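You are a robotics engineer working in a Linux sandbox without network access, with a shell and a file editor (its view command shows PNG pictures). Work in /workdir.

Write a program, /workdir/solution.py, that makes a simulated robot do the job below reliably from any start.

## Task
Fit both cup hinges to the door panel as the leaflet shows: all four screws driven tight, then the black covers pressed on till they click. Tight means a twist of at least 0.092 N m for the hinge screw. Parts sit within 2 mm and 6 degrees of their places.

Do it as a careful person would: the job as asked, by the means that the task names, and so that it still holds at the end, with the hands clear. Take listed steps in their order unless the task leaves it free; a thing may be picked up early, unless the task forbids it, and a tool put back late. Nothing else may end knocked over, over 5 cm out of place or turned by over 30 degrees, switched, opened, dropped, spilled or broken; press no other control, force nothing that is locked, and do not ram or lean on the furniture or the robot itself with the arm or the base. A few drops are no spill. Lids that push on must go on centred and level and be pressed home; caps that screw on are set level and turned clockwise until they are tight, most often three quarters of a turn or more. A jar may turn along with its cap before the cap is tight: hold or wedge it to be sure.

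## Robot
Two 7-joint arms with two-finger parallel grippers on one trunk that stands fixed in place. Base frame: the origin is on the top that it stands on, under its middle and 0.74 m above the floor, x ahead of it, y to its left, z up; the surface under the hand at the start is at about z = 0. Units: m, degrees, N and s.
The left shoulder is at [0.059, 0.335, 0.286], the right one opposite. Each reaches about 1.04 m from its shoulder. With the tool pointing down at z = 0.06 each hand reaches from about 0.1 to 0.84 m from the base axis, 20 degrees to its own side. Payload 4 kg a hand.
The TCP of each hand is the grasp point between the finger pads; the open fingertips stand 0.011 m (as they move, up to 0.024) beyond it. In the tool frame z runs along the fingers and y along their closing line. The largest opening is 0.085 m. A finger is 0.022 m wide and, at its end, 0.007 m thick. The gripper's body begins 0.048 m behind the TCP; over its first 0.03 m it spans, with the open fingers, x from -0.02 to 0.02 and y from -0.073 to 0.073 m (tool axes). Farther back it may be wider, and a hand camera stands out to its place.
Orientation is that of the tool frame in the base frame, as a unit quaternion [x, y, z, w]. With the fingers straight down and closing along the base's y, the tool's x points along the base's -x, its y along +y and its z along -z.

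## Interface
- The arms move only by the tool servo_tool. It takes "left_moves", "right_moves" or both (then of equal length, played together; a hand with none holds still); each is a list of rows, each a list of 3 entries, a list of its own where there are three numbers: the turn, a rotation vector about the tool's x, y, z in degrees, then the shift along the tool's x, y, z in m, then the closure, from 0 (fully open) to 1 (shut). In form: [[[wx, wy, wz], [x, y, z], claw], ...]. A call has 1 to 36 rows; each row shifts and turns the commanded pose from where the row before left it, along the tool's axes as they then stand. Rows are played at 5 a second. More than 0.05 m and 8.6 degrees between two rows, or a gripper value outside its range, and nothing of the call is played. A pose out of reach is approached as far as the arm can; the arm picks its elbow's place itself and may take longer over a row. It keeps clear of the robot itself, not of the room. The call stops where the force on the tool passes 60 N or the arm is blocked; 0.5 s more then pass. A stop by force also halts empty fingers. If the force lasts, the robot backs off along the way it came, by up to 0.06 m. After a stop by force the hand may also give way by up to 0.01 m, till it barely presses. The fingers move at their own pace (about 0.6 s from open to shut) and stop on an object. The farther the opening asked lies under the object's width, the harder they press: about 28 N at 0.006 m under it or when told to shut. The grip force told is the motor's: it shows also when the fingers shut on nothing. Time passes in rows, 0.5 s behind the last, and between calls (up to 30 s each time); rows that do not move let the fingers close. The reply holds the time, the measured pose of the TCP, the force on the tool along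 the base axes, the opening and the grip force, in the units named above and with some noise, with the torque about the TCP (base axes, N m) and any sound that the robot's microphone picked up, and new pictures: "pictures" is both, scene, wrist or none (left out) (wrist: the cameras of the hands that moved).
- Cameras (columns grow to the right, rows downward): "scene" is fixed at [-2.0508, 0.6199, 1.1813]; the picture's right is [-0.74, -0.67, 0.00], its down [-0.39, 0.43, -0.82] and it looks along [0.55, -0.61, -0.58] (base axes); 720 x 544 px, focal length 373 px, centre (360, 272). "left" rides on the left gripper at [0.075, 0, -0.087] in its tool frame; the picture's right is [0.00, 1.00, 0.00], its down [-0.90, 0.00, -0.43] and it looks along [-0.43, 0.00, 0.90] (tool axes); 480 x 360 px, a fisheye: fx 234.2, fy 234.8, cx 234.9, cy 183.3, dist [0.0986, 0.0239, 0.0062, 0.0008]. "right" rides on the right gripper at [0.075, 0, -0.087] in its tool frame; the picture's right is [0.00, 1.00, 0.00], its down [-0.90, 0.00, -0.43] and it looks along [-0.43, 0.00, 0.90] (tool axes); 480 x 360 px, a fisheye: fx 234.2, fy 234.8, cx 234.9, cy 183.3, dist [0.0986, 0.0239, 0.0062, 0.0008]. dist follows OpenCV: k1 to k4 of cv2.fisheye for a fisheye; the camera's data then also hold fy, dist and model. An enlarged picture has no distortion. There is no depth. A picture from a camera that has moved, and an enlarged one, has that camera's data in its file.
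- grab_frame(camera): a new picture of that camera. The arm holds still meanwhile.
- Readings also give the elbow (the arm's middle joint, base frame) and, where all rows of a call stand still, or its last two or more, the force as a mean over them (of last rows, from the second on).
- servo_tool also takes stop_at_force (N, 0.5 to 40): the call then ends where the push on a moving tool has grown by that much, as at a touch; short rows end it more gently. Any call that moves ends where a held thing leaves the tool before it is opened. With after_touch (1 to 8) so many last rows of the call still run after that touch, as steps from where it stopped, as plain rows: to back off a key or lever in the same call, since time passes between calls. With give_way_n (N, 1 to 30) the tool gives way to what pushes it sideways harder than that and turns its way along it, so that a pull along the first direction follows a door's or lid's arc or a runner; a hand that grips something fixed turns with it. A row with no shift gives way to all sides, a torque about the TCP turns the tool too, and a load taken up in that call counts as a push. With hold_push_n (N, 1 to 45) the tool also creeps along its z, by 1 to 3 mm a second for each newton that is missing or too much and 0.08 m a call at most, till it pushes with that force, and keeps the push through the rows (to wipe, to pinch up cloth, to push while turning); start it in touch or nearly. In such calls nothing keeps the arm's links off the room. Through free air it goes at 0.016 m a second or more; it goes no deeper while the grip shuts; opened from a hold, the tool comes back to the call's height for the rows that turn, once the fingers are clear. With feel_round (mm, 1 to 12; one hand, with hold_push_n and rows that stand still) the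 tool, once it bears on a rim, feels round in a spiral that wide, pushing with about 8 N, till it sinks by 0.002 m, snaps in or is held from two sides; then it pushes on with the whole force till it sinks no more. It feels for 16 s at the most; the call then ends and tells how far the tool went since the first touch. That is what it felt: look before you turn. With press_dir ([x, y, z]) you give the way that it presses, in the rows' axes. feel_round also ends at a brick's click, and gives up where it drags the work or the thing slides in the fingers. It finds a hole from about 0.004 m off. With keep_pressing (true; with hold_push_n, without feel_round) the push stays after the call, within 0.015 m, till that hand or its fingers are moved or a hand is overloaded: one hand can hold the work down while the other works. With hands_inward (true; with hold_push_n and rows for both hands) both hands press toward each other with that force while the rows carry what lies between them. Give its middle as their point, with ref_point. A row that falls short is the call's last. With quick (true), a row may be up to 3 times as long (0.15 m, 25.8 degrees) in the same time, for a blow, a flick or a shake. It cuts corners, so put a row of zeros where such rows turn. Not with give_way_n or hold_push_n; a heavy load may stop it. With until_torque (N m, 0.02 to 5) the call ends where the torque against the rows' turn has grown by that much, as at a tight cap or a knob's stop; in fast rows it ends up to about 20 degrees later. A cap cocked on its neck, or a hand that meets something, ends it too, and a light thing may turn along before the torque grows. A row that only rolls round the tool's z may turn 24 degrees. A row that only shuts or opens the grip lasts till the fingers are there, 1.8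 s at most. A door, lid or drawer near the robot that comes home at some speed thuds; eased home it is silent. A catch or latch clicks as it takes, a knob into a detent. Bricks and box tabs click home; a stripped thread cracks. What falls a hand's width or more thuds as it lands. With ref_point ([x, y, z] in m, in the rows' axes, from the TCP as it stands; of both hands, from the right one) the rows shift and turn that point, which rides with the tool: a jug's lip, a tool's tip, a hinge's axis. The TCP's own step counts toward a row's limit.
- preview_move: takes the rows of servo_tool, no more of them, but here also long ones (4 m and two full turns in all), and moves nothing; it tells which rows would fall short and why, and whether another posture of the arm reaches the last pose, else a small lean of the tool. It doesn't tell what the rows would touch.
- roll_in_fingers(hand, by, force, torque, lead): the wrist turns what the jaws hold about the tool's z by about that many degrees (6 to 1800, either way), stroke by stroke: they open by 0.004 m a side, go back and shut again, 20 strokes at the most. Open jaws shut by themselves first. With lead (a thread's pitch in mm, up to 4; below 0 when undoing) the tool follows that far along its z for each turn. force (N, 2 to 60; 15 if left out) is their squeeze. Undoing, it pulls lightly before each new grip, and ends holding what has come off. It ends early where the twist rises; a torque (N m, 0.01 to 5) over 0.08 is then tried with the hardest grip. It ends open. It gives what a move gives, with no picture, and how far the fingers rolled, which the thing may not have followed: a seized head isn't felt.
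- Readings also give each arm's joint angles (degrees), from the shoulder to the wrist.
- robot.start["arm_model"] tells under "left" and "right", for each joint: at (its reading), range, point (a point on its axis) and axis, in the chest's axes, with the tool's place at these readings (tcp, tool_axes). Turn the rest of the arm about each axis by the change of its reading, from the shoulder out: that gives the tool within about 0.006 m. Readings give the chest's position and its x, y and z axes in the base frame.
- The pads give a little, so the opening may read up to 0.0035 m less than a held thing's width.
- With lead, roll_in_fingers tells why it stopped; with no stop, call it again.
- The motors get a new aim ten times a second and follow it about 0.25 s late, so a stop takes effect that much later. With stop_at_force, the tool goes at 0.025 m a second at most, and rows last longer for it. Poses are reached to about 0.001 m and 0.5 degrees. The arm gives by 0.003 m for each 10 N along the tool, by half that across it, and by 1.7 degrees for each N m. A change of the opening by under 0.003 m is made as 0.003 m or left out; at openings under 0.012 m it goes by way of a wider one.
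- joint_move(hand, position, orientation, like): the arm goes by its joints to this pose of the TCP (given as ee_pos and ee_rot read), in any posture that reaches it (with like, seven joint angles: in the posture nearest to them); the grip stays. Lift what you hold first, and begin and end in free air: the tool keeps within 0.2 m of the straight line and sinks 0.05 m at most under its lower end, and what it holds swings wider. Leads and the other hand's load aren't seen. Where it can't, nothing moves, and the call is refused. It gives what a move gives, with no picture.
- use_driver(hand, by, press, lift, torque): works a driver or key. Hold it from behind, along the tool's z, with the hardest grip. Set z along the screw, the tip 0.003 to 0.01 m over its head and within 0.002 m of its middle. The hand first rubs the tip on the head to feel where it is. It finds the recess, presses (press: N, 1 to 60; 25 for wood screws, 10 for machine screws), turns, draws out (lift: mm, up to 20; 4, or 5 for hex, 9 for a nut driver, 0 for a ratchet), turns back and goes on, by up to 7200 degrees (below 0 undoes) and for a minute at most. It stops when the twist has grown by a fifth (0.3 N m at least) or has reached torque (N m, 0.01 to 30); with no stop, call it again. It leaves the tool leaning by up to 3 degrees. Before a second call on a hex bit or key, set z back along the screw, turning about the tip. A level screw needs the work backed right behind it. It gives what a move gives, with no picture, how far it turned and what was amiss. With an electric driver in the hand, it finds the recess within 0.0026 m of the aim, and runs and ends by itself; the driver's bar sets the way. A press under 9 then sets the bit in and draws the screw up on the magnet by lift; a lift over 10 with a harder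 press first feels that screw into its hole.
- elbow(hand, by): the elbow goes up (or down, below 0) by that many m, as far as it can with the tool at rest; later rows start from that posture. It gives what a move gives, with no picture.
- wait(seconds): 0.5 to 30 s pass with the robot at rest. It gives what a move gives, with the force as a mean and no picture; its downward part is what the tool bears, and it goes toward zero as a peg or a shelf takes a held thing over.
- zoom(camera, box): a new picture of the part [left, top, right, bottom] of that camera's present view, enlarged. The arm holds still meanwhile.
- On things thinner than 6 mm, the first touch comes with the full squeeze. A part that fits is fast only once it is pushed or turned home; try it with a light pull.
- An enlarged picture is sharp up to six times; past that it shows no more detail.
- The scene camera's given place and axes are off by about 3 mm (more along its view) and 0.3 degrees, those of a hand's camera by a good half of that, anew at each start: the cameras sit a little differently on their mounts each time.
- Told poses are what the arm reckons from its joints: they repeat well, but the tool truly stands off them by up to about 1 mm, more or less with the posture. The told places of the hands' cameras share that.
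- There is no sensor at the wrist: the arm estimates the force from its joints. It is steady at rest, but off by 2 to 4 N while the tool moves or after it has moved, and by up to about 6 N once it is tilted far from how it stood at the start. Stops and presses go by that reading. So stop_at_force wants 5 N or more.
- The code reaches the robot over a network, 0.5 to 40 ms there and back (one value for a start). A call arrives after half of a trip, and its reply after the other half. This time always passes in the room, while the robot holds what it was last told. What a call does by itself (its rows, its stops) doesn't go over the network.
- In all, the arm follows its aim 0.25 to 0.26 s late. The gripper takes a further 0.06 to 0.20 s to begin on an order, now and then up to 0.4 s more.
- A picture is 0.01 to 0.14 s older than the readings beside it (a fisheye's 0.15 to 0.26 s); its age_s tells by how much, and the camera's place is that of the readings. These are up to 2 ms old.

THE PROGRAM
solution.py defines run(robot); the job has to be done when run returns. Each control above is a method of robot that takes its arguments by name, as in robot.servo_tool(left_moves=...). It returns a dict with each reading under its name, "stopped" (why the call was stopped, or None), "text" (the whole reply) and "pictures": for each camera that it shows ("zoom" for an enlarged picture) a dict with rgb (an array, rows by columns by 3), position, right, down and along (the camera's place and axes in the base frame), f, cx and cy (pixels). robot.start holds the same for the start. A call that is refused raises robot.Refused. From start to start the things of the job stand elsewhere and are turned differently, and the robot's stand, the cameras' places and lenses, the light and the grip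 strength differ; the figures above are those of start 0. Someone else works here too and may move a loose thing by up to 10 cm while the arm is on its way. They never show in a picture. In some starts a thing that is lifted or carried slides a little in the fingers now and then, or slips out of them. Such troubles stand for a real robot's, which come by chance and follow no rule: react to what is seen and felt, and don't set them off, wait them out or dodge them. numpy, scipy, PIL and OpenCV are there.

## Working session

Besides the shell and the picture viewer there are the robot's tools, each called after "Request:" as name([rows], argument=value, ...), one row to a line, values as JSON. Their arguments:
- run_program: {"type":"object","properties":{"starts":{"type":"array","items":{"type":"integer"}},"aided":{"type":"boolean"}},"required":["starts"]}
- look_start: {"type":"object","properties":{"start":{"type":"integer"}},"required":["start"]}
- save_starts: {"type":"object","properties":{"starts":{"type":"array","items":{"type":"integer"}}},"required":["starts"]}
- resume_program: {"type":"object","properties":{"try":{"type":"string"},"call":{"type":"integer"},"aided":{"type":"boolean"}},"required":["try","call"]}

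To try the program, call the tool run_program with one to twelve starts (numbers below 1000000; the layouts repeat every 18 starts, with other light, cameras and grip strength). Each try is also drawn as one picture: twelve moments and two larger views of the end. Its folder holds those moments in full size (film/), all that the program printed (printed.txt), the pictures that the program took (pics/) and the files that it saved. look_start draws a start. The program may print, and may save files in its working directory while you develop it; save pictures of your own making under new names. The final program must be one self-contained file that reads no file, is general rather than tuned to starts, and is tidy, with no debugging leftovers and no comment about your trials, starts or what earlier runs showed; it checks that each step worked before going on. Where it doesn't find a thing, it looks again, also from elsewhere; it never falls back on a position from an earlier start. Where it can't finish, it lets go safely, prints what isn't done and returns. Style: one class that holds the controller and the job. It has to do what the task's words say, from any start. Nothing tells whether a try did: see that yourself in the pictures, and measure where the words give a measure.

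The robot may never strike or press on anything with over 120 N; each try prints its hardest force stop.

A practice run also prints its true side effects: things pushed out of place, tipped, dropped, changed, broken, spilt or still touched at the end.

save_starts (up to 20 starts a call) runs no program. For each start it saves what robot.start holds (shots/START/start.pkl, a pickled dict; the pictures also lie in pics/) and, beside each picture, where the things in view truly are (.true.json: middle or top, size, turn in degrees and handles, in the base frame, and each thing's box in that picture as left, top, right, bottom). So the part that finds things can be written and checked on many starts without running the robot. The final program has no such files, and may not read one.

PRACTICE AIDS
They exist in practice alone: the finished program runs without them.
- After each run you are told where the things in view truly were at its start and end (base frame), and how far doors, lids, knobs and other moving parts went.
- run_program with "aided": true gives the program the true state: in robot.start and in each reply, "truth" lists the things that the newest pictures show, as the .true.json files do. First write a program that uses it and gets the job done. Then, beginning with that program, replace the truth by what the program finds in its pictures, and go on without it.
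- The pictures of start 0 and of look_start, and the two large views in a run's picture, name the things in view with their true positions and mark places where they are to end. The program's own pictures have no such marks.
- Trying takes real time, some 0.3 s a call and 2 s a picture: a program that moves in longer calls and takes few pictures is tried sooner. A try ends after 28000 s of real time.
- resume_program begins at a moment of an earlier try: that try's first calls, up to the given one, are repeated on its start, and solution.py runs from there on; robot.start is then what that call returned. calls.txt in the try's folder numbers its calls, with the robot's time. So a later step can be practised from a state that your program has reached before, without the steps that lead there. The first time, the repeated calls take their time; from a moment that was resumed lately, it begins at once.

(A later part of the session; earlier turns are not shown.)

```bash
cd /workdir && cat src/e_room.py dev/log.py; cat lg.sh sv.py tr.py
```

```text
# ---------------------------------------------------------------- room to move

def hand_spheres(opening):
    """Spheres (x, y, z, radius) in the tool's frame that fill the fingers, wrist and camera."""
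    half, end = opening / MM / 2, pad_end(opening) / MM
    finger = [(x, half + 3.5, end - back, 3.5) for x in (-7.5, 0, 7.5) for back in (3.5, 11, 19, 27)]
    finger += [(0, half + 8, end - 32, 10), (0, half + 18, end - 48, 15), (0, half / 2 + 8, end - 62, 20),
               (0, half / 2 + 40, -72, 16)]
    body = [(0, 0, -100, 39), (0, 0, -130, 42), (0, 0, -165, 45), (0, 0, -200, 45), (0, 0, -235, 45),
            (0, 0, -270, 46), (0, 0, -310, 50), (82, 0, -102, 25), (50, 0, -125, 25)]
    return np.array(finger + [(x, -y, z, radius) for x, y, z, radius in finger] + body) * MM


def load_spheres(model, hold):
    """Points all over a held thing's boxes, as spheres in the tool's frame."""
    points = [point for low, high in model.boxes for point in
              product(*[np.linspace(a, b, int((b - a) / 0.025) + 2) for a, b in zip(low, high)])]
    return np.column_stack([apply(hold, points), np.zeros(len(points))])


def carried(frames, spheres):
    """The spheres of a tool at each of its frames."""
    centres = spheres[:, :3] @ frames[..., :3, :3].swapaxes(-1, -2) + frames[..., None, :3, 3]
    return np.concatenate([centres, np.broadcast_to(spheres[:, 3:], centres.shape[:-1] + (1,))], -1)


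def link_spheres(shoulder, elbow, wrist):
    """Spheres along the upper arm and the forearm."""
    centres = np.stack([a + (b - a) * part for a, b in ((shoulder, elbow), (elbow, wrist))
                        for part in (0.4, 0.6, 0.8, 1.0)], -2)
    return np.concatenate([centres, np.full(centres.shape[:-1] + (1,), 0.048)], -1)


def boxes_of(things):
    return [(shifted(thing.frame, thing.frame[:3, :3] @ (low + high) / 2), (high - low) / 2)
            for thing in things for low, high in thing.model.boxes]


def gaps(spheres, boxes, margin):
    """How far each sphere is from the nearest box; boxes over margin below it don't count."""
    flat = spheres.reshape(-1, 4)
    result, bottom = np.full(len(flat), 1.0), flat[:, 2] - flat[:, 3] - margin
    for frame, half in boxes:
        near = np.flatnonzero(bottom < frame[2, 3] + np.abs(frame[2, :3]) @ half)
        outside = np.abs((flat[near, :3] - frame[:3, 3]) @ frame[:3, :3]) - half
        distance = np.linalg.norm(np.maximum(outside, 0), axis=1) + np.minimum(outside.max(1, initial=-1), 0)
        result[near] = np.minimum(result[near], distance - flat[near, 3])
    return result.reshape(spheres.shape[:-1])


def screened(point, eye, boxes, margin):
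    """Whether one of the boxes, grown by the margin, holds a point or hides it from the eye."""
    bodies = [np.column_stack([np.vstack([np.eye(3), -np.eye(3)]), -np.tile(half + margin, 2)]) @ inverse(frame)
              for frame, half in boxes]
    return hidden(point[None], eye, bodies)[0]


def strain(arm, frames, spheres, boxes):
    """The cost of each row of tool frames for an arm with its elbow up: infinite where one of them
    is out of reach or has no room, and high near the limits of the joints."""
    upper, fore, last = arm.lengths
    wrist = frames[..., :3, 3] - last * frames[..., :3, 2]
    reach, along = np.linalg.norm(wrist - arm.shoulder, axis=-1, keepdims=True), unit(wrist - arm.shoulder)
    foot = np.minimum((upper ** 2 - fore ** 2 + reach ** 2) / (2 * reach), upper)
    elbow = arm.shoulder + along * foot + unit(UP - along * along[..., 2:]) * np.sqrt(upper ** 2 - foot ** 2)
    forearm = np.einsum('...i,...ij', unit(wrist - elbow), frames[..., :3, :3])
    bend, roll, reach = np.degrees(np.arccos(forearm[..., 2])), np.abs(heading(forearm)), reach[..., 0]
    cost = (((reach - 0.5) / 0.22) ** 4 + (np.maximum(roll - 135, 0) / 30) ** 2
            + (np.maximum(np.abs(bend - 62) - 35, 0) / 18) ** 2)
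    cost = np.where((reach > 0.26) & (reach < 0.715) & (bend < 120), cost, np.inf).max(1)
    near = np.isfinite(cost)
    spheres = np.concatenate([carried(frames[near], spheres), link_spheres(arm.shoulder, elbow[near], wrist[near])], 2)
    gap = gaps(spheres, boxes + arm.fence, 0).min((1, 2), initial=1)
    cost[near] += np.where(gap < 0, np.inf, 3 * np.maximum(1 - gap / (8 * MM), 0) ** 2)
    return cost


def path(centre, start, goal, height, bend, haste, count):
    """Tool poses from start to goal: up to the height, across, and down again. With bend they go
    round the centre, with haste the tool hangs straight on the way. The first and the last five
    are on the upright legs."""
    ends = np.array([start, goal])
    ends[:, 2] = np.maximum(ends[:, 2], height)
    across, offsets = np.linspace(*ends, count + 1), ends[:, :2] - centre[:2]
    part = np.linspace(0, 1, count + 1) ** (1 + haste)
    across[:, 4] = start[4] * part[::-1] + goal[4] * part
    if bend:
        radius = np.linspace(*np.linalg.norm(offsets, axis=1), count + 1)
        angle = np.radians(np.linspace(*heading(offsets), count + 1))
        across[:, :2] = centre[:2] + (radius * [np.cos(angle), np.sin(angle)]).T
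    return np.vstack([np.linspace(start, ends[0], 6)[:-1], across, np.linspace(ends[1], goal, 6)[1:]])


def route(arm, joints, start, goal, spheres, boxes):
    """The best way between two tool frames that keeps the arm inside its limits and clear of
    the boxes: its frames, its cost and the joint angles at its end. None if there is no way."""
    start, goal = tool_pose(start), tool_pose(goal)
    turn = wrap(goal[3] - start[3])
    for winding in (turn, turn - np.copysign(360, turn)):
        goal[3] = start[3] + winding
        count = int(max(np.linalg.norm(goal[:3] - start[:3]) / 0.025, np.linalg.norm(goal[3:] - start[3:]) / 7.5)) + 1
        poses = np.array([path(arm.shoulder, start, goal, min(start[2], goal[2]) + rise, bend, haste, count)
                          for rise in (0, 0.025, 0.06, 0.12, 0.2, 0.3) for bend in (True, False)
                          for haste in ((0, 2) if max(abs(start[4]), abs(goal[4])) > 30 and count > 8 else (0,))])
        frames = tool_frames(poses)
        angles, places, misses = follow(arm, np.tile(joints, (len(poses), 1)), frames)
        slack = np.degrees(np.minimum(angles - arm.limits[:, 0], arm.limits[:, 1] - angles)).min(2)
        able = (slack >= min(3, slack[0, 0] - 0.5)).all(1) & (misses < 0.01).all(1)
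        if not able.any():
            continue
        frames, angles, slack = frames[able], angles[able], slack[able]
        links = link_spheres(arm.shoulder, places[able][..., 3, :], places[able][..., 5, :])
        gap = gaps(np.concatenate([carried(frames, spheres), links], 2), boxes + arm.fence, 0.025).min(2)
        margins = np.minimum(np.minimum(np.arange(count + 1), np.arange(count, -1, -1)) + 1, 4) * 3 * MM
        needed = np.concatenate([[min(gap[0, 0] - MM, 0)] * 5, margins, [0] * 5])
        cost = (np.linalg.norm(np.diff(frames[..., :3, 3], axis=1), axis=2).sum(1)
                + 0.05 * np.abs(np.diff(angles, axis=1)).sum((1, 2))
                + 0.5 * np.maximum(1 - gap[:, 5:-5].min(1) / 0.025, 0)
                + np.maximum(1 - slack[:, 5:].min(1) / 20, 0) ** 2 + 2 * np.maximum(1 - slack[:, -1] / 25, 0) ** 2
                + (angles[:, -1, 2] / 1.5) ** 4 + 3 * np.clip(1 - angles[:, 5:, 5].min(1) / 0.4, 0, 1) ** 2)
        cost[(gap < needed).any(1)] = np.inf
        if np.isfinite(cost.min()):
            return Item(frames=frames[cost.argmin()], cost=cost.min(), joints=angles[cost.argmin(), -1])
    return None


# ---------------------------------------------------------------- ways to hold the parts

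def grasp(model, point, yaw, pitch, spot, width, opening, cost, final=True):
    """A hold in which a point of the resting part, given from its place on the table, lies at a
    spot of the tool. Only a final one serves to fit the part; the others can set it aside."""
    hold = placed(spot) @ inverse(tool_frames([*point, yaw, pitch])) @ model.rest
    return Item(hold=hold, spot=np.array(spot), width=width * MM, opening=opening * MM, cost=cost, final=final)


def low_spot(depth, pitch, width, aside=0):
    """The spot of the pads that lies depth over their lowest point: at their end or corner."""
    inset = depth / (abs(np.sin(np.radians(pitch))) + np.cos(np.radians(pitch)))
    return np.array([-np.sign(pitch) * (11 - inset) if pitch else aside, 0, pad_end(width * MM) / MM - inset]) * MM


PITCHES = (0, 20, -20, 40, -35, 60)
HEAD = SCREW.rest[:3, 3]

# A part is approached from and lifted to its hover. In the fingers it is looked at in its details
# (point, size); it may have slid down by its play, and have moved with its freedom.
vars(HINGE).update(hover=0.065, details=[((0, 0, 0.008), 0.05)], play=0.046, freedom='xyzY', grasps=[
    grasp(HINGE, (POST_X * MM, 0, 0.042), yaw, pitch, (0, 0, 0.01), width, 38, abs(yaw) / 150 + abs(pitch) / 25)
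    for yaw, width in ((0, 16.9), (90, 12.7), (-90, 12.7), (180, 16.9)) for pitch in PITCHES])
vars(COVER).update(hover=0.04, details=[((0, 0, 0.006), 0.04)], play=0.008, freedom='xyzY', grasps=[
    grasp(COVER, UP * 5 * MM, yaw, pitch, low_spot(3.5 if pitch else 3, pitch, width), width, width + 19,
          abs(pitch) / 40, width == 66 and not pitch)
    for yaw, width in ((0, 66), (90, 23), (-90, 23), (180, 66)) for pitch in PITCHES])
vars(DRIVER).update(hover=0.09, details=[((0, 0, 0.06), 0.05), ((0, 0, 0.205), 0.04)], play=0.024, freedom='xyzXY',
                    grasps=[grasp(DRIVER, UP * 0.205, yaw, 0, (-2 * MM, 0, 0), 42, 72, 0) for yaw in (0, 180)])
vars(SCREW).update(hover=0.03, details=[(SCREW.middle, 0.02)], play=0.004, freedom='yzX', grasps=[
    *[grasp(SCREW, HEAD, 0, pitch, low_spot(3.9, pitch, 8.9), 8.9, 20, abs(pitch - 62) / 20) for pitch in (54, 62, 70)],
    *[grasp(SCREW, HEAD, yaw, 0, low_spot(3.6, 0, 8.9, aside), 8.9, 18, 0.4, False)
      for yaw in (0, 180) for aside in (-7, 7)],
    *[grasp(SCREW, HEAD, yaw + skew, pitch, low_spot(3.6, pitch, 8.9), 8.9, 24 if skew else 18,
            abs(pitch) / 40 + abs(skew) / 20, False)
      for yaw in (0, 180) for pitch in PITCHES for skew in (0, -30, 30)],
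    *[grasp(SCREW, UP * 3.5 * MM, yaw, pitch, low_spot(3, pitch, 16.5), 16.5, 27, 2 + abs(pitch) / 30, False)
      for yaw in (-90, 90) for pitch in (0, 20, -20)]])


def fallen_hinge(pitch, face):
    """A hinge that has tipped over, so that a face of its post is on top. It is taken by the post."""
    model = lying(HINGE, pitch, (face, 0, 35), size=0.065, hover=0.05)
    post = apply(model.rest, (POST_X * MM, 0, 0.045))
    model.grasps = [grasp(model, post, yaw, lean, low_spot(5, lean, 16.9), 16.9, 34, 0.3 - abs(lean) / 200)
                    for yaw in (0, 180) for lean in (0, 25, -25, 45, -45, 60)]
    return model


HINGES = [HINGE, fallen_hinge(91, 3.65), fallen_hinge(-109.5, 16.35)]


# ======== development harness (not part of the final program)
import pickle, time, functools, traceback, os
_LOG = open('log.txt', 'w'); _T0 = time.time(); _J = [None]; _N = [0, 0]
HINGE1, HINGE2 = HINGES[1:3]
def _w(*a):
    t = _J[0].state.get('time', 0) if _J[0] else 0
    _LOG.write('%6.1f c%-4d ' % (t, _N[0]) + ' '.join(str(x) for x in a) + '\n'); _LOG.flush()
def _d(f): return '(%.1f %.1f %.1f|%.1f %.1f %.1f)' % (*(f[:3, 3] * 1000), *Rotation.from_matrix(f[:3, :3]).as_euler('ZYX', degrees=True))
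def _p(f): return '(%.1f %.1f %.1f|%.0f %.0f)' % (*(f[:3, 3] * 1000), *tool_pose(f)[3:])
def _name(m): return next((k for k, v in globals().items() if v is m and k.isupper()), 'joined')
_CTX = []; _QUIET = ('choose', 'feel', 'hover', 'travel', 'insert', 'note')
def _wrap(name):
    f = getattr(HingeFitter, name)
    @functools.wraps(f)
    def g(self, *a, **k):
        _J[0] = self; _CTX.append(name); t = time.time()
        if name not in _QUIET: _w('>' * len(_CTX), name, self.hand[0], *[getattr(x, 'name', '') for x in a if isinstance(x, Item)])
        try: r = f(self, *a, **k)
        except Trouble as e:
            if not hasattr(e, 'said'): e.said = 1; _w('!! TROUBLE in', name, ':', e)
            raise
        finally: _CTX.pop()
        if name == 'choose': _w('   choose', len(a[0]), 'finite', sum(o.cost < np.inf for o in a[0]), '->', r and (r.hand, round(r.total, 2), [_p(s[0]) for s in r.stops]), '%.1fs' % (time.time() - t))
        if name == 'travel': _w('   at', self.hand[0], _p(self.tool()), 'J', self.reading('joint angles').round().astype(int).tolist())
        if name in ('feel', 'hover'): _w('  ', name, r, _p(self.tool()), 'F', self.reading('force').tolist(), 'load', self.load and _d(self.tool() @ self.load.hold))
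        if name in ('take', 'locate_load') and self.load: _w('   hold', r, _d(self.load.hold), 'off', _d(inverse(self.load.grasp.hold) @ self.load.hold), 'open', self.reading('opening'))
        if name in ('locate', 'locate_driver', 'locate_screw', 'locate_load', 'take') and not r: _w('!! FALSE from', name)
        if name == 'locate_screw' and r: _w('   screw seat', _d(inverse(self.flange(a[0].cup, a[0].y)) @ a[0].screw.seat))
        if name == 'calibrate': _w('   mount', _d(self.mount[self.hand]))
        if name == 'find_parts':
            for th in self.things[3:]:
                if th.model.name: _w('    thing', _name(th.model), _d(th.frame), round(float(th.score), 2), 'fitted' * (th.seat is not None))
        return r
    setattr(HingeFitter, name, g)
for _n in '''calibrate park travel choose feel hover insert look_at find find_furnishings find_parts survey search locate locate_driver locate_panel locate_load locate_screw
 fetch take bring set_down put_aside fit_hinge stand_screw drive_screw withdraw return_driver fit_cover release start_afresh let_go'''.split(): _wrap(_n)
_call0 = HingeFitter.call
def _call(self, name, **k):
    _J[0] = self; r = _call0(self, name, **k); _N[0] += 1
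    if name in ('zoom', 'grab_frame'):
        pic = r['pictures']['zoom' if name == 'zoom' else k['camera']]
        _N[1] += 1; tr = [t for t in r.get('truth', []) or []]
        rec = dict(n=_N[1], call=_N[0], ctx=list(_CTX), hand=self.hand, tool=self.tool(), opening=float(self.reading('opening')), cam=self.tool() @ self.mount[self.hand], truth=tr,
                   pic={**pic, 'rgb': cv2.imencode('.jpg', np.ascontiguousarray(np.asarray(pic['rgb'], np.uint8)[..., ::-1]), [cv2.IMWRITE_JPEG_QUALITY, 97, cv2.IMWRITE_JPEG_SAMPLING_FACTOR, cv2.IMWRITE_JPEG_SAMPLING_FACTOR_444])[1]},
                   hold=self.load and self.load.hold.copy(), load=self.load and _name(self.load.thing.model), things=[(_name(t.model), t.frame.copy(), None if t.seat is None else t.seat.copy()) for t in self.things])
        with open('views.pk', 'ab') as f: pickle.dump(rec, f)
        if _CTX and _CTX[-1] not in ('survey', 'search', 'calibrate', 'find'):
            _w('   view', _N[1], [(t['name'].split()[-1], *[round(c * 1000) for c in t['centre']], t.get('yaw'), t.get('tilt')) for t in tr if any(s in t['name'] for s in ('hinge screw', 'cup hinge', 'cover', 'laminated', 'tool block')) or t['name'] == 'electric cross screwdriver'] if tr else '')
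    elif name == 'preview_move':
        if f'{self.hand} hand would fall short' in r: _w('!! preview', r['text'][:200].replace('\n', ' '))
    elif r.get('stopped') or r.get('heard') or name not in ('servo_tool', 'wait') or (_CTX and _CTX[-1] in ('withdraw', 'fit_cover')):
        _w('   *', name, 'stop:', (r.get('stopped') or '')[:90], 'heard:', r.get('heard'), 'turned', r.get('turned'), _p(self.tool()), 'F', self.reading('force').tolist(), 'T', self.reading('wrist_torque').tolist(), 'open', self.reading('opening'))
        if name == 'use_driver': _w('   text', r['text'][:100].replace('\n', ' '), {a: b for a, b in r.items() if not a.startswith(('left', 'right', 'chest', 'text', 'pictures', 'truth'))})
    return r
HingeFitter.call = _call
_DEPTH = [0]
def _wrapf(name):
    f = globals()[name]
    def g(*a, **k):
        _DEPTH[0] += 1
        try: r = f(*a, **k)
        finally: _DEPTH[0] -= 1
        if not _DEPTH[0] and _CTX and _CTX[-1] not in ('find_parts',) and r[0] is not None:
            m = _name(a[0]) if isinstance(a[0], Item) else 'ORANGE'
            _w('   fit', 'v%d' % _N[1], name, m, _d(r[0]), '%.2f' % r[1], 'from', _d(a[1]) if isinstance(a[1], np.ndarray) and a[1].shape == (4, 4) else '')
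            with open('fits.pk', 'ab') as o: pickle.dump(dict(n=_N[1], ctx=list(_CTX), model=m, frame=r[0], score=r[1], guess=a[1] if isinstance(a[1], np.ndarray) else None), o)
        return r
    globals()[name] = g
for _n in ('refine', 'match', 'sweep', 'orange_handle', 'best_shift'): _wrapf(_n)
_glitter0 = glitter
def glitter(*a):
    r = _glitter0(*a); _w('   glitter %.3f' % r); return r
_run0 = run
def run(robot):
    try: _run0(robot)
    except Exception: _w(traceback.format_exc()); print(traceback.format_exc()[-120:])
    _w('END real', round(time.time() - _T0), 'cpu', round(time.process_time()))
    print('sim', _J[0].state.get('time'), 'real', round(time.time() - _T0), 'calls', _N)
#!/bin/bash
# lg.sh RUN [from] [to] : condensed log
f=$(ls -d /workdir/runs/$1*|head -1)/log.txt
grep -v -E 'thing SCREW.* 0\.0[0-9] ' $f | grep -v -e 'thing PANEL' -e 'thing LEAF' -e 'thing RACK' -e 'thing SCREW_B' -e 'thing BLOCK' -e 'thing DRIVER' -e ' view ' -e 'look_at' -e ' choose ' -e '> release' -e '> locate' -e 'refine PANEL' -e 'sweep' -e '> park' -e '\* elbow' -e '> fetch' -e '> bring' -e '> take' -e '> withdraw' -e '\* servo_tool stop:  heard: None' -e ' text ' | awk -v a=${2:-0} -v b=${3:-99999} '$1>=a && $1<=b' | sed -e 's/stopped in row/row/; s/the force on the tool changed by as much as was asked; the//; s/heard: None//; s/turned None//; s/  */ /g; s/ from (.*//; s/ T \[.*//; s/\* servo_tool stop: row . of .*(/* (/' | cut -c1-${W:-170}
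# sv.py RUN cols scale n1 n2 ... : montage of stored views, with the fits made on them ('-' prefix: no overlay)
from lib import *
run,cols,scale=sys.argv[1],int(sys.argv[2]),float(sys.argv[3]); R=views(run)
try: F=loadpk(rundir(run)+'/fits.pk')
except FileNotFoundError: F=[]
ims=[]
for a in sys.argv[4:]:
    n=abs(int(a)); r=R[n]; v=V_(r)
    items=[] if a[0]=='-' else [(globals()[f['model']],f['frame']) for f in F if f['n']==n and f['model'] in globals() and f['model']!='ORANGE'][-1:]
    ims.append(draw(v,items,scale,text=f"{n} {r['ctx'][-1]}"))
h=max(i.shape[0] for i in ims); w=max(i.shape[1] for i in ims)
ims=[cv2.copyMakeBorder(i,0,h-i.shape[0],0,w-i.shape[1],0) for i in ims]
while len(ims)%cols: ims.append(ims[0]*0)
cv2.imwrite('pics/m1.png',np.vstack([np.hstack(ims[k:k+cols]) for k in range(0,len(ims),cols)]))
# tr.py RUN name [a b]: changes of the truth for things whose name contains `name`
from lib import *
R=views(sys.argv[1]); last=None; a,b=(int(x) for x in (sys.argv[3:5] or (0,9999)))
for n,r in R.items():
    s=sorted((*[round(c*1000) for c in t['centre']],round(t['yaw']),t['tilt']) for t in r['truth'] if sys.argv[2] in t['name'] and 'yaw' in t)
    if s and s!=last and a<=n<=b: print(n,'c%d'%r['call'],r['ctx'][-1],*s)
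    last=s or last
```

```bash
cd /workdir && cat src/a_geometry.py src/b_camera.py src/c_shapes.py
```

```text
"""Fits two cup hinges, four screws and two covers to a door panel."""
from functools import lru_cache
from itertools import product
from types import SimpleNamespace

import cv2
import numpy as np
from scipy import ndimage, optimize, spatial
from scipy.spatial.transform import Rotation

HANDS = ('left', 'right')
SIDE = {'left': 1.0, 'right': -1.0}
UP = np.array([0.0, 0.0, 1.0])
MM = 0.001


class Item(SimpleNamespace):
    """A plain record that equals only itself."""
    __eq__, __ne__, __hash__ = object.__eq__, object.__ne__, object.__hash__


class Trouble(Exception):
    """A step went wrong; it may be tried again."""


# ---------------------------------------------------------------- geometry

def unit(v):
    return v / np.maximum(np.linalg.norm(v, axis=-1, keepdims=True), 1e-12)


def wrap(angle):
    return (angle + 180.0) % 360.0 - 180.0


def heading(v):
    return np.degrees(np.arctan2(v[..., 1], v[..., 0]))


def direction(angle):
    return np.array([np.cos(np.radians(angle)), np.sin(np.radians(angle)), 0.0])


def placed(position=(0, 0, 0), yaw=0.0, pitch=0.0, roll=0.0):
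    """The 4 x 4 frame at a position, turned about z, then its own y, then its own x."""
    frame = np.eye(4)
    frame[:3, :3] = Rotation.from_euler('ZYX', [yaw, pitch, roll], degrees=True).as_matrix()
    frame[:3, 3] = position
    return frame


def inverse(frame):
    return np.linalg.inv(frame)


def apply(frame, points):
    return np.asarray(points) @ frame[:3, :3].T + frame[:3, 3]


def shifted(frame, shift):
    return placed(shift) @ frame


def turned(frame, yaw):
    """The frame turned about the upright line through its origin."""
    return placed(frame[:3, 3], yaw) @ shifted(frame, -frame[:3, 3])


def difference(first, second):
    """The distance and the angle between two frames."""
    step = inverse(first) @ second
    return np.linalg.norm(step[:3, 3]), np.degrees(Rotation.from_matrix(step[:3, :3]).magnitude())


def alike(first, second, distance, angle):
    """Whether two frames differ by less than a distance and an angle."""
    return max(np.divide(difference(first, second), (distance, angle))) < 1


def between(first, second, step, turn=7.5):
    """Frames in even steps from after the first up to the second."""
    distance, angle = difference(first, second)
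    twist = Rotation.from_matrix(second[:3, :3] @ first[:3, :3].T).as_rotvec()
    parts = np.linspace(0, 1, int(max(distance / step, angle / turn)) + 2)[1:, None]
    frames = first + parts[..., None] * (second - first)
    frames[:, :3, :3] = Rotation.from_rotvec(parts * twist).as_matrix() @ first[:3, :3]
    return list(frames)


def tool_frames(poses):
    """Frames of tool poses (x, y, z, yaw, pitch). At zero yaw and pitch the fingers point down
    and close along y, and the camera is on the -x side; a positive pitch lifts the camera."""
    poses = np.asarray(poses, float)
    yaw, pitch = np.radians(poses[..., 3]), np.radians(poses[..., 4])
    cy, sy, cp, sp = np.cos(yaw), np.sin(yaw), np.cos(pitch), np.sin(pitch)
    frames = np.zeros(poses.shape[:-1] + (4, 4))
    frames[..., :3, 0] = np.stack([-cy * cp, -sy * cp, sp], -1)
    frames[..., :3, 1] = np.stack([-sy, cy, 0 * cy], -1)
    frames[..., :3, 2] = np.stack([-cy * sp, -sy * sp, -cp], -1)
    frames[..., :3, 3] = poses[..., :3]
    frames[..., 3, 3] = 1
    return frames


def tool_pose(frame):
    """The pose (x, y, z, yaw, pitch) nearest to a tool frame."""
    yaw = heading(frame[:3, 1]) - 90
    pitch = np.degrees(np.arctan2(frame[2, 0], -frame[2, 2]))
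    return np.array([*frame[:3, 3], wrap(yaw), pitch])


# ---------------------------------------------------------------- arm model

def arm_model(start, hand):
    told, chest = start['arm_model'][hand], np.array(start['chest position'])
    axes = np.array(start['chest axes'])
    tool = np.eye(4)
    tool[:3, :3] = (np.array(told['tool_axes']) @ axes).T
    tool[:3, 3] = np.array(told['tcp']) @ axes + chest
    points = np.array(told['point']) @ axes + chest
    lengths = np.linalg.norm(np.diff([*points[1::2], tool[:3, 3]], axis=0), axis=1)
    return Item(at=np.radians(told['at']), limits=np.radians(told['range']), points=points, tool=tool,
                axes=unit(np.array(told['axis']) @ axes), shoulder=points[1], lengths=lengths)


def forward(arm, joints):
    """Tool frames, Jacobians and joint places for rows of joint angles."""
    turn, shift = np.tile(np.eye(3), (len(joints), 1, 1)), np.zeros((len(joints), 3))
    places, axes = [], []
    for point, axis, angle in zip(arm.points, arm.axes, (joints - arm.at).T):
        places.append(turn @ point + shift)
        axes.append(turn @ axis)
        cross = np.cross(np.eye(3), axis)
        angle = angle[:, None, None]
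        turn = turn @ (np.eye(3) + np.sin(angle) * cross + (1 - np.cos(angle)) * (cross @ cross))
        shift = places[-1] - turn @ point
    frames = np.tile(np.eye(4), (len(joints), 1, 1))
    frames[:, :3, :3] = turn @ arm.tool[:3, :3]
    frames[:, :3, 3] = turn @ arm.tool[:3, 3] + shift
    places, axes = np.stack(places, 1), np.stack(axes, 1)
    sweep = np.cross(axes, frames[:, None, :3, 3] - places)
    return frames, np.concatenate([sweep, axes], 2).transpose(0, 2, 1), places


def follow(arm, joints, frames):
    """Predicts how the servo takes the arm along paths (path, step, 4, 4).
    Gives the joint angles, the joint places and the miss at every step."""
    angles, places, misses = [], [], []
    for aim in frames.transpose(1, 0, 2, 3):
        for _ in range(2):
            now, jacobian, place = forward(arm, joints)
            twist = 0.5 * np.cross(now[:, :3, :3], aim[:, :3, :3], axis=1).sum(2)
            error = np.concatenate([aim[:, :3, 3] - now[:, :3, 3], twist], 1)
            square = jacobian @ jacobian.transpose(0, 2, 1) + 1e-4 * np.eye(6)
            step = jacobian.transpose(0, 2, 1) @ np.linalg.solve(square, error[..., None])
            joints = joints + np.clip(step[..., 0], -0.5, 0.5)
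        angles.append(joints)
        places.append(place)
        misses.append(np.linalg.norm(error[:, :3], axis=1))
    return np.stack(angles, 1), np.stack(places, 1), np.stack(misses, 1)


# ---------------------------------------------------------------- pictures

def lens_pixels(lens, slopes):
    """Pixels at which a camera shows the directions (x / z, y / z)."""
    if lens.dist is not None:
        radius = np.maximum(np.linalg.norm(slopes, axis=-1, keepdims=True), 1e-9)
        angle = np.arctan(radius)
        slopes = slopes * angle * np.polyval([*lens.dist[::-1], 1], angle ** 2) / radius
    return slopes * lens.focus + lens.centre


def project(view, points):
    local = (points - view.frame[:3, 3]) @ view.frame[:3, :3]
    return lens_pixels(view, local[..., :2] / np.maximum(local[..., 2:], 1e-4))


def told_camera(picture):
    frame = placed(picture['position'])
    frame[:3, :3] = np.array([picture['right'], picture['down'], picture['along']]).T
    return frame


def as_view(picture, frame, in_front=()):
    """A picture with its lens and the frame of its camera. The pixels that the models in front,
    given as (model, frame), take up are marked as blind."""
    view = Item(rgb=np.ascontiguousarray(picture['rgb'], np.uint8), frame=frame,
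                focus=np.array([picture['f'], picture.get('fy', picture['f'])]),
                centre=np.array([picture['cx'], picture['cy']]), dist=picture.get('dist'), fields={})
    view.blind = np.zeros(view.rgb.shape[:2], np.uint8)
    for model, place in in_front:
        for corners in model.corners:
            pixels = np.clip(project(view, apply(place, corners)), -2e4, 2e4)
            cv2.fillConvexPoly(view.blind, cv2.convexHull(pixels.astype(np.int32)), 1)
    view.blind = cv2.dilate(view.blind, np.ones((11, 11), np.uint8))
    return view

# ---------------------------------------------------------------- shapes (sizes in mm)

def rectangle(length, width, x=0.0, y=0.0):
    return np.array([[-1, -1], [1, -1], [1, 1], [-1, 1]]) * [length / 2, width / 2] + [x, y]


def circle(diameter, x=0.0, y=0.0, corners=32):
    angles = np.arange(corners) * 2 * np.pi / corners
    return np.stack([np.cos(angles), np.sin(angles)], 1) * diameter / 2 + [x, y]


def bevelled(length, width, bevel, x=0.0):
    return np.vstack([rectangle(length, width - 2 * bevel, x), rectangle(length - 2 * bevel, width, x)])


def at_height(outline, z):
    return np.column_stack([outline, np.full(len(outline), z)]) * MM


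def solid(*layers):
    """The convex body round layers (outline, z): its faces, and its edges with their two normals."""
    corners = np.vstack([at_height(*layer) for layer in layers])
    hull = spatial.ConvexHull(corners)
    normals = hull.equations[:, :3]
    edges = [(*corners[np.delete(face, k)], normals[i], normals[j], normals[i] @ normals[j] < 0.8)
             for i, face in enumerate(hull.simplices) for k, j in enumerate(hull.neighbors[i])
             if j > i and normals[i] @ normals[j] < 0.9999]
    return Item(faces=np.unique(hull.equations.round(7), axis=0), edges=edges, weight=1.0, corners=corners)


def prism(outline, bottom, top):
    return solid((outline, bottom), (outline, top))


def loop(corners, normal=UP, weight=1.0):
    """A closed line, seen from the side that the normal points to."""
    edges = [(a, b, normal, normal, True) for a, b in zip(corners, np.roll(corners, 1, 0))]
    return Item(faces=None, edges=edges, weight=weight)


def line(outline, z, weight=1.0):
    """A closed line on an upward face, such as the rim of a hole."""
    return loop(at_height(outline, z), UP, weight)


def sheet(width, foot, top, normal=UP):
    """The rim of a standing rectangle whose lower and upper edges run along y at (x, z)."""
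    return loop(np.array([[x, side * width / 2, z] for (x, z), side in
                          ((foot, -1), (foot, 1), (top, 1), (top, -1))]) * MM, normal)


def thread(diameter, bottom, top, pitch, weight):
    """The ridges of a thread, as far as they face the eye."""
    turns = np.arange(0, (top - bottom) / pitch, 1 / 12)
    normals = np.array([direction(360 * turn) for turn in turns])
    corners = (normals * diameter / 2 + UP * (bottom + pitch * turns[:, None])) * MM
    edges = [(a, b, n, m, True) for a, b, n, m in zip(corners, corners[1:], normals, normals[1:])]
    return Item(faces=None, edges=edges, weight=weight)


def facets(diameter, bottom, top, weight):
    """Lines up a round wall, for the edges between its flats."""
    normals = [direction(angle) for angle in range(0, 360, 20)]
    edges = [(*[(n * diameter / 2 + UP * z) * MM for z in (bottom, top)], n, n, True) for n in normals]
    return Item(faces=None, edges=edges, weight=weight)


def shape(spacing, *pieces, boxes=(), name='', share=0.7, **traits):
    """A model: points along all edges of the pieces to match, and boxes to keep clear of."""
    samples, solids = [], [piece for piece in pieces if piece.faces is not None]
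    for piece in pieces:
        for a, b, first, second, sharp in piece.edges:
            count = int(np.ceil(np.linalg.norm(b - a) / (spacing * MM)))
            samples += [(a + (b - a) * (k + 0.5) / count, (b - a) / count, first, second, sharp,
                         piece.weight) for k in range(count)]
    points, steps, first, second, sharp, weights = map(np.array, zip(*samples))
    return Item(points=points, steps=steps, normals=(first, second), sharp=sharp, weights=weights,
                bodies=[piece.faces for piece in solids], corners=[piece.corners for piece in solids],
                middle=(points.min(0) + points.max(0)) / 2, name=name, share=share, **traits,
                boxes=extents(*boxes) or [(piece.corners.min(0), piece.corners.max(0)) for piece in solids])


def lying(model, pitch, middle, **traits):
    """The same part at rest on another side, with its middle over the origin and in its level."""
    rest = placed(pitch=pitch)
    centre, lowest = apply(rest, np.array(middle) * MM), apply(rest, model.points)[:, 2].min()
    rest[:3, 3] = -centre[0], -centre[1], -lowest
    return Item(**{**vars(model), 'rest': rest, 'level': centre[2] - lowest, 'coarse': model, **traits})


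def extents(*ranges):
    """Boxes, as their low and high corners, from their ranges in x, y and z."""
    return [np.reshape(numbers, (3, 2)).T * MM for numbers in ranges]


def room(*ranges):
    """A model that is only kept clear of."""
    return Item(name='', boxes=extents(*ranges))


def pad_end(opening):
    """How far the fingertips stand beyond the TCP; they swing on links."""
    return np.sqrt((57.49 * MM) ** 2 - (opening / 2 - 5.5 * MM) ** 2) - 33 * MM


@lru_cache(None)
def fingers(millimetres):
    """The model of both finger pads, in the tool's frame, at an opening."""
    end, angles = pad_end(millimetres * MM) / MM, np.radians(np.linspace(0, 90, 5))
    profile = [(side * (6.5 + 4.5 * np.cos(angle)), end - 4.5 + 4.5 * np.sin(angle))
               for side in (-1, 1) for angle in angles] + [(-11, end - 37.5), (11, end - 37.5)]
    return shape(1, *[solid(*[([(x, side * (millimetres / 2 + y)) for y in layer], z) for x, z in profile])
                      for side in (-1, 1) for layer in ((0.15, 1.75), (1.75, 6.85))])


PANEL_TOP, CUP_FLOOR = 18 * MM, 6.5 * MM
CUPS = [(77.5, -85.0), (77.5, 85.0)]
FLANGE_X, HOLES_Y, POST_X = -9.5, (-22.5, 22.5), 10.0
PANEL = shape(2, prism(rectangle(200, 300), 0, 18), *[line(circle(35.4, x, y), 18, 2) for x, y in CUPS],
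              *[line(circle(4.3, x + FLANGE_X, y + dy, 16), 18, 4) for x, y in CUPS for dy in HOLES_Y],
              name='panel')

# A loose thing has its frame at rest on a support. It is searched for in a level over that support,
# with a grain and in turns; a picture of its size shows it, and from an agreement of sure on it counts.
FOOT = [prism(circle(34.9), 0, 11.5), prism(rectangle(17, 59.8, FLANGE_X), 11.5, 13.1),
        *[line(circle(5.7, FLANGE_X, y, 16), 13.1, 3) for y in HOLES_Y]]
POST = bevelled(12.7, 16.9, 0.75, POST_X)
SPOTS = [loop(np.insert(circle(7.5, 0, z, 16), 0, 3.65, axis=1) * MM, direction(180)) for z in (40, 60.5)]
HINGE = shape(1, *FOOT, *SPOTS, solid((POST, 20), (POST, 74.3), (rectangle(11.2, 15.4, POST_X), 75)),
              name='hinge', rest=np.eye(4), level=13 * MM, grain=0.7 * MM, turns=range(0, 360, 6),
              size=0.055, sure=0.27, coarse=shape(1, *FOOT))
COVER = shape(1, solid((rectangle(23, 66), 0), (rectangle(23, 66), 8.5), (rectangle(20, 63), 10)),
              name='cover', rest=np.eye(4), level=8 * MM, grain=0.7 * MM, turns=range(-90, 90, 5),
              size=0.05, sure=0.27)
SCREW = shape(0.4, solid((circle(8.9), -2.1), (circle(8.9), 0.8), (circle(7.1), 2.1)), line(circle(6.0), 2.1),
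              solid((circle(4.6), -2.1), (circle(4.6), -13.3), (circle(3.8), -14.4)),
              thread(4.8, -13.3, -3.1, 0.5, 0.25), facets(8.95, -2.1, 0.8, 0.5),
              name='screw', rest=placed((6 * MM, 0, 4.4 * MM), pitch=79), level=4 * MM, grain=0.15 * MM,
              turns=range(0, 360, 10), size=0.026, sure=0.08, share=1)

CROSS = np.array([[x * a - y * b, x * b + y * a] for a, b in ((1, 0), (0, 1), (-1, 0), (0, -1))
                  for x, y in ((5.1, -1), (5.1, 1), (1, 1))])
HANDLE = solid(*[(np.vstack([circle(diameter, x, y, 12) for x, y in rectangle(32, 32)]), 167 + side * half)
                 for diameter, half in ((10, 48), (8.7, 50.5), (5, 52.3), (0.5, 53)) for side in (-1, 1)])
DRIVER = shape(1.5, HANDLE, line(CROSS, 220, 3), prism(circle(24), 86, 114), prism(circle(6.2), 16, 86),
               solid((circle(1), 0), (circle(5), 6), (circle(5), 16)),
               *[sheet(26, (21 * side, 124), (21 * side, 190), np.array([side, 0, 0])) for side in (-1, 1)],
               name='driver', rest=placed(UP * 6 * MM), level=0.226, grain=0.6 * MM, turns=range(-45, 46, 5),
               size=0.07, sure=0.2)
BLOCK = shape(2, prism(rectangle(105, 70), 0, 70), line(circle(11), 70, 3),
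              name='tool block', rest=np.eye(4), level=0.07, grain=MM, turns=range(-45, 46, 5), size=0.085, sure=0.2)

# Until it is screwed down, a hinge hangs on its flange and leans in the cup.
LEAN = placed((-MM, 0, 11.5 * MM), pitch=3) @ placed((MM, 0, -11.5 * MM))
STANDING, DRIVEN, SCREW_TIP = placed(UP * 13.3 * MM), placed(UP * 3.7 * MM), -UP * 14.4 * MM

SCREW_BLOCK = shape(4, line(rectangle(40, 136), 16), *[line(circle(5, 0, y, 6), 16) for y in (-48, -16, 16, 48)],
                    boxes=[(-21, 21, -69, 69, 0, 16)])
LEAFLET = shape(12, sheet(420, (0, 0), (0, 327)), boxes=[(-2, 200, -213, 213, 0, 329)])
RACK = shape(8, sheet(193, (90, 13), (84, 155)),
             *[line(rectangle(5, length, 54 - 36 * k), 52) for k, length in enumerate((188, 188, 117, 117, 117))],
             boxes=[(-110, 110, -63, 63, 0, 53), (12, 60, -98, 98, 0, 53), (80, 95, -101, 101, 0, 157)])
HAND_TOOLS = room((-190, 30, 58, 102, 0, 33))
WALL = room((0, 500, -2000, 2000, 0, 1500))
UNSEEN = room((-500, 1500, -2000, 0, 0, 268))
UPPER_ARM = room(*[(-a, a, -b, b, 230, 750) for a, b in ((82, 34), (34, 82), (62, 62))])
STAND = room((-1000, 1500, -2000, 2000, -100, 0), (-120, 74, -30, 30, 82, 102), (-42, 42, -33, 33, 0, 82),
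             (-16, 16, -16, 16, 0, 900),
             *[(x - a, x + a, y - b, y + b, 0, top) for x, y, top in ((0, 0, 50), (60, 330, 340), (60, -330, 340))
               for a, b in ((51, 20), (20, 51), (38, 38))])
```

```bash
cd /workdir && for s in 59 61 62 64 66 67 68 69 71; do echo "== $s"; grep -E '!! (TROUBLE|preview)|END' runs/027_start$s/log.txt | sed 's/  */ /g; s/!! TROUBLE in //' | cut -c1-90 | awk '{k=$0; sub(/^ *[0-9.]+ c[0-9]+ /,"",k); if (k==p) {n++} else {if (n) print "    x" n " more"; n=0; print}; p=k} END{if(n) print "    x" n " more"}' | head -14; done
```

```text
== 59
 996.8 c622 fit_cover : the cover did not click
    x1 more
1038.5 c658 bring : no way to bring the cover was found
    x1 more
1120.9 c720 fit_cover : the cover did not click
    x1 more
1162.6 c756 bring : no way to bring the cover was found
    x1 more
1232.9 c808 fit_cover : the cover did not click
    x1 more
1275.1 c844 bring : no way to bring the cover was found
    x8 more
1286.9 c850 END real 1499 cpu 88
== 61
 130.2 c94 take : the hinge slipped out of the fingers
 636.1 c393 travel : the arm has no clear way to its goal
 806.5 c464 fetch : no loose screw was found
    x1 more
1205.0 c701 fetch : no way to take the driver was found
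    x15 more
1210.4 c704 END real 1128 cpu 135
== 62
 190.2 c136 hover : the screw slipped out of the fingers
 238.2 c171 travel : the screw slipped out of the fingers
 368.3 c255 insert : the screw did not go in
    x13 more
 859.3 c633 END real 960 cpu 63
== 64
 103.1 c75 insert : the hinge did not go in
    x3 more
 704.7 c453 take : the fingers did not get hold of the screw
    x6 more
 943.0 c601 fetch : no loose screw was found
1137.8 c703 fetch : no way to take the screw was found
    x4 more
1266.9 c773 fetch : no loose screw was found
    x1 more
1454.5 c893 fetch : no way to take the screw was found
1470.5 c899 END real 1361 cpu 225
== 66
 153.2 c103 insert : the hinge did not go in
    x3 more
 420.8 c281 bring : no way to bring the screw was found
    x20 more
 459.7 c285 travel : the arm has no clear way to its goal
 480.3 c288 END real 603 cpu 114
== 67
 112.5 c76 insert : the hinge did not go in
 168.5 c112 fit_hinge : the hinge did not sit well in the fingers
 394.0 c260 take : the screw slipped out of the fingers
 449.1 c306 insert : the screw did not go in
 658.7 c473 fetch : no loose screw was found
1211.2 c794 END real 1257 cpu 110
== 68
 552.3 c349 insert : the screw did not go in
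 787.3 c485 bring : no way to bring the screw was found
    x20 more
 826.2 c489 travel : the arm has no clear way to its goal
 846.7 c492 END real 857 cpu 132
== 69
 319.1 c224 insert : the screw did not go in
    x1 more
 428.7 c301 travel : the screw slipped out of the fingers
    x1 more
 918.2 c594 insert : the driver did not go in
1040.1 c671 fit_cover : the cover did not click
    x1 more
1075.9 c701 bring : no way to bring the cover was found
    x1 more
1268.7 c824 END real 1349 cpu 92
== 71
 931.2 c558 insert : the driver did not go in
1079.7 c655 END real 1132 cpu 96
```

```bash
cd /workdir && W=190 ./lg.sh 027_start59 900 1045 | head -70
```

```text
 901.5 c555 > fit_cover l the left hinge
 911.5 c559 at l (254.4 285.6 62.3|175 -35) J [-8, 43, -24, 120, 12, 56, -20]
 911.5 c560 fit v116 match COVER (252.7 287.2 0.0|-4.7 0.0 0.0) 0.65
 911.5 c560 fit v116 refine COVER (236.2 286.9 -11.3|-4.7 6.0 -0.1) 0.38
 911.5 c560 fit v116 refine COVER (255.6 287.4 1.8|-4.9 -1.9 0.1) 0.77
 911.5 c560 fit v116 refine COVER (261.8 289.4 8.0|-5.0 2.6 0.1) 0.55
 916.4 c562 feel False (254.9 287.7 24.9|175 -35) F [-0.2, 0.1, -0.7] load None
 921.1 c565 hold True (11.0 0.0 18.5|0.0 35.0 180.0) off (0.1 -0.0 0.6|-0.0 0.0 -0.0) open 0.0659
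 921.1 c565 >>> set_down l
 925.7 c567 at l (348.7 658.2 78.7|-60 -35) J [-68, 48, -1, 90, -28, 67, -36]
 929.5 c569 feel False (351.6 655.0 43.4|-60 -35) F [0.1, 0.5, 0.4] load (352.4 653.6 21.9|120.2 -0.1 0.1)
 930.6 c570 hover True (350.8 656.9 44.0|-60 -35) F [0.4, 0.2, 0.2] load (351.7 655.5 22.5|119.8 0.2 -0.4)
 932.8 c571 * servo_tool stop: row 8 (left hand): c (350.6 657.5 39.9|-60 -35) F [0.6, 0.2, 1.3]
 933.9 c572 feel True (350.6 657.5 39.9|-60 -35) F [0.6, 0.2, 1.1] load (351.5 656.1 18.4|119.7 0.2 -0.2)
 940.9 c577 at l (351.3 655.2 77.6|-60 -0) J [-38, 35, 14, 107, -13, 40, -60]
 942.2 c579 fit v117 match COVER (352.0 655.8 18.0|119.6 0.0 0.0) 0.64
 942.2 c579 fit v117 refine COVER (351.4 656.3 19.1|119.4 -0.9 0.4) 0.70
 942.2 c579 fit v117 refine COVER (351.4 656.2 19.1|119.4 -0.8 0.4) 0.70
 942.2 c579 fit v117 refine COVER (350.3 656.8 21.5|119.9 -0.4 -0.8) 0.63
 947.3 c581 feel False (351.5 656.0 40.1|-60 0) F [-0.8, 0.6, 0.1] load None
 952.1 c584 hold True (-0.4 0.0 19.0|-0.0 0.0 180.0) off (-0.4 0.0 0.5|0.0 0.0 0.0) open 0.0659
 957.4 c588 at l (416.5 649.6 111.7|0 0) J [-22, 38, 31, 97, -23, 52, -118]
 957.4 c589 fit v118 best_shift COVER (416.9 649.5 93.1|-179.5 -0.7 0.1) 0.65
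 957.4 c589 hold True (-0.4 -0.1 18.6|-0.0 0.4 -180.0) off (-0.4 0.1 0.9|0.0 -0.4 0.0) open 0.0659
 957.4 c591 fit v120 best_shift joined (360.5 565.4 0.0|-1.0 0.0 0.0) 0.48
 957.4 c591 fit v120 refine joined (360.0 565.5 0.0|-1.0 0.0 0.0) 0.37
 962.7 c594 feel False (429.4 649.3 46.0|0 -0) F [-0.3, 0.8, 0.5] load (430.0 649.2 27.4|-180.0 0.0 0.0)
 975.1 c605 hover True (429.5 648.6 45.3|0 -0) F [-1.2, 1.4, -0.5] load (430.1 648.5 26.7|-180.0 0.0 0.0)
 978.1 c606 * servo_tool stop: row 12 (left hand): (429.5 649.0 39.2|0 -0) F [-0.8, 1.8, 0.0]
 979.2 c607 feel True (429.6 649.1 39.2|0 -0) F [-0.9, 1.7, 0.0] load (430.2 649.0 20.6|-180.0 0.0 0.0)
 996.8 c622 !! TROUBLE in fit_cover : the cover did not click
 996.8 c622 > fit_cover l the left hinge
1001.5 c626 at l (416.8 649.5 112.1|-0 -0) J [-22, 38, 32, 97, -25, 52, -116]
1001.5 c627 fit v121 best_shift COVER (417.1 649.5 96.1|179.5 -2.0 0.1) 0.73
1001.5 c627 hold True (-0.2 0.1 16.0|-0.0 2.3 180.0) off (-0.2 -0.1 3.4|0.0 -2.3 -0.0) open 0.0659
1001.5 c629 fit v123 best_shift joined (360.1 565.7 0.0|-1.0 0.0 0.0) 0.46
1001.5 c629 fit v123 refine joined (359.6 565.7 0.0|-1.0 0.0 0.0) 0.40
1006.9 c632 feel False (428.6 649.0 44.0|-0 -2) F [0.5, -0.1, 0.0] load (429.4 649.0 28.0|180.0 -0.2 0.2)
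1019.2 c643 hover True (428.4 648.8 42.6|-0 -2) F [-0.9, -0.6, -1.5] load (429.2 648.8 26.6|179.9 -0.2 0.2)
1022.0 c644 * servo_tool stop: row 11 (left hand): (428.5 649.1 36.5|0 -2) F [-0.3, 0.1, 0.0]
1023.2 c645 feel True (428.5 649.3 36.5|0 -2) F [-0.6, 0.0, -0.2] load (429.4 649.4 20.5|-180.0 -0.1 0.0)
1038.5 c658 !! TROUBLE in fit_cover : the cover did not click
1038.5 c658 > fit_cover l the left hinge
1038.5 c658 !! TROUBLE in bring : no way to bring the cover was found
1038.5 c658 > fit_cover l the left hinge
1038.5 c658 !! TROUBLE in bring : no way to bring the cover was found
1038.5 c658 > start_afresh l
1038.5 c658 >> put_aside l
1038.5 c658 >>> set_down l
1044.0 c662 at l (349.7 655.8 73.7|-0 -2) J [-30, 36, 28, 109, -29, 40, -104]
```

```bash
cd /workdir && grep -E '^ *(9[7-9][0-9]|100[0-9]|101[0-9]|102[0-9])\.' runs/027_start59/log.txt | grep -E '\* servo|view' | cut -c1-260 | head -40
```

```text
 978.1 c606     * servo_tool stop: stopped in row 12 (left hand): the force on the tool changed by as much as was asked; the  heard: None turned None (429.5 649.0 39.2|0 -0) F [-0.8, 1.8, 0.0] T [-0.19, -0.15, 0.12] open 0.0659
 980.3 c608     * servo_tool stop:  heard: None turned None (429.7 649.2 39.1|0 -0) F [-1.2, 1.0, 2.3] T [-0.12, -0.12, 0.14] open 0.0659
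 981.4 c609     * servo_tool stop:  heard: None turned None (429.8 649.3 39.1|0 -0) F [-2.0, 0.6, 6.3] T [-0.25, -0.12, 0.13] open 0.0659
 982.6 c610     * servo_tool stop:  heard: None turned None (429.8 649.3 39.1|0 -0) F [-2.6, 0.2, 8.3] T [-0.26, -0.1, 0.14] open 0.0659
 983.7 c611     * servo_tool stop:  heard: None turned None (429.9 649.4 39.1|0 -0) F [-3.5, -0.6, 12.1] T [-0.28, -0.06, 0.14] open 0.0659
 984.8 c612     * servo_tool stop:  heard: None turned None (429.9 649.4 39.1|0 -0) F [-3.8, -0.9, 14.0] T [-0.28, -0.04, 0.15] open 0.0659
 985.9 c613     * servo_tool stop:  heard: None turned None (430.0 649.5 39.1|0 -0) F [-4.2, 0.7, 16.1] T [-0.39, 0.03, 0.15] open 0.0659
 987.0 c614     * servo_tool stop:  heard: None turned None (429.9 649.6 38.9|0 -1) F [-3.7, -1.6, 19.3] T [-0.21, -0.08, 0.11] open 0.0659
 988.2 c615     * servo_tool stop:  heard: None turned None (429.9 649.6 38.8|0 -1) F [-4.4, -1.6, 23.1] T [-0.41, -0.04, 0.09] open 0.0659
 989.3 c616     * servo_tool stop:  heard: None turned None (430.0 649.7 38.8|0 -1) F [-5.0, -2.2, 24.7] T [-0.27, -0.11, 0.13] open 0.0659
 990.4 c617     * servo_tool stop:  heard: None turned None (430.3 649.5 38.3|0 -1) F [-5.8, -2.9, 27.7] T [-0.34, -0.11, 0.15] open 0.0659
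 991.5 c618     * servo_tool stop:  heard: None turned None (430.8 649.7 35.8|0 -1) F [-4.2, -2.3, 25.7] T [-0.4, 0.09, 0.23] open 0.0659
 992.7 c619     * servo_tool stop:  heard: None turned None (430.8 649.7 35.8|0 -1) F [-5.6, -3.3, 28.5] T [-0.39, 0.12, 0.21] open 0.0659
 993.8 c620     * servo_tool stop:  heard: None turned None (430.8 649.8 35.8|0 -1) F [-6.1, -3.6, 30.4] T [-0.42, 0.14, 0.2] open 0.0659
 994.9 c621     * servo_tool stop:  heard: None turned None (430.8 649.8 35.8|0 -1) F [-7.0, -4.5, 34.3] T [-0.44, 0.2, 0.22] open 0.0659
 996.8 c622     * servo_tool stop:  heard: None turned None (429.1 649.0 37.6|0 -1) F [-0.9, 1.2, 0.0] T [-0.11, -0.11, 0.04] open 0.0659
1001.5 c627     view 121 [('panel', 359, 565, 9, -91.0, 0), ('hinge', 438, 649, 44, -91.0, 0), ('hinge', 436, 479, 44, -91.0, 0), ('screw', 426, 457, 15, -111.0, 0), ('screw', 428, 627, 15, 101.0, 0), ('screw', 429, 672, 15, 98.0, 0), ('screw', 427, 502, 15, 9
1001.5 c628     view 122 [('panel', 359, 565, 9, -91.0, 0), ('hinge', 438, 649, 44, -91.0, 0), ('hinge', 436, 479, 44, -91.0, 0), ('screw', 426, 457, 15, -111.0, 0), ('screw', 428, 627, 15, 101.0, 0), ('screw', 429, 672, 15, 98.0, 0), ('screw', 427, 502, 15, 9
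1001.5 c629     view 123 [('panel', 359, 565, 9, -91.0, 0), ('hinge', 438, 649, 44, -91.0, 0), ('hinge', 436, 479, 44, -91.0, 0), ('screw', 426, 457, 15, -111.0, 0), ('screw', 428, 627, 15, 101.0, 0), ('screw', 429, 672, 15, 98.0, 0), ('screw', 427, 502, 15, 9
1004.1 c630     * servo_tool stop:  heard: None turned None (415.7 649.1 54.1|-0 -2) F [-1.0, 1.0, 0.4] T [-0.11, -0.14, 0.24] open 0.0659
1022.0 c644     * servo_tool stop: stopped in row 11 (left hand): the force on the tool changed by as much as was asked; the  heard: None turned None (428.5 649.1 36.5|0 -2) F [-0.3, 0.1, 0.0] T [-0.13, -0.16, -0.02] open 0.0659
1024.3 c646     * servo_tool stop:  heard: None turned None (428.5 649.4 36.4|0 -2) F [-0.9, 0.0, 1.6] T [-0.09, -0.15, 0.0] open 0.0659
1025.4 c647     * servo_tool stop:  heard: None turned None (428.5 649.4 36.4|0 -2) F [-1.9, -1.0, 5.8] T [-0.13, -0.13, -0.02] open 0.0659
1026.5 c648     * servo_tool stop:  heard: None turned None (428.5 649.4 36.3|-0 -2) F [-2.5, -1.5, 7.8] T [-0.12, -0.13, 0.0] open 0.0659
1027.7 c649     * servo_tool stop:  heard: None turned None (428.5 649.4 36.3|-0 -2) F [-3.4, -2.4, 11.8] T [-0.13, -0.11, -0.02] open 0.0659
1028.8 c650     * servo_tool stop:  heard: None turned None (428.5 649.4 36.3|-0 -3) F [-4.0, -2.8, 13.7] T [-0.14, -0.1, -0.02] open 0.0659
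1029.9 c651     * servo_tool stop:  heard: None turned None (428.6 649.4 36.3|-0 -3) F [-4.9, -3.7, 17.7] T [-0.15, -0.06, -0.01] open 0.0659
```

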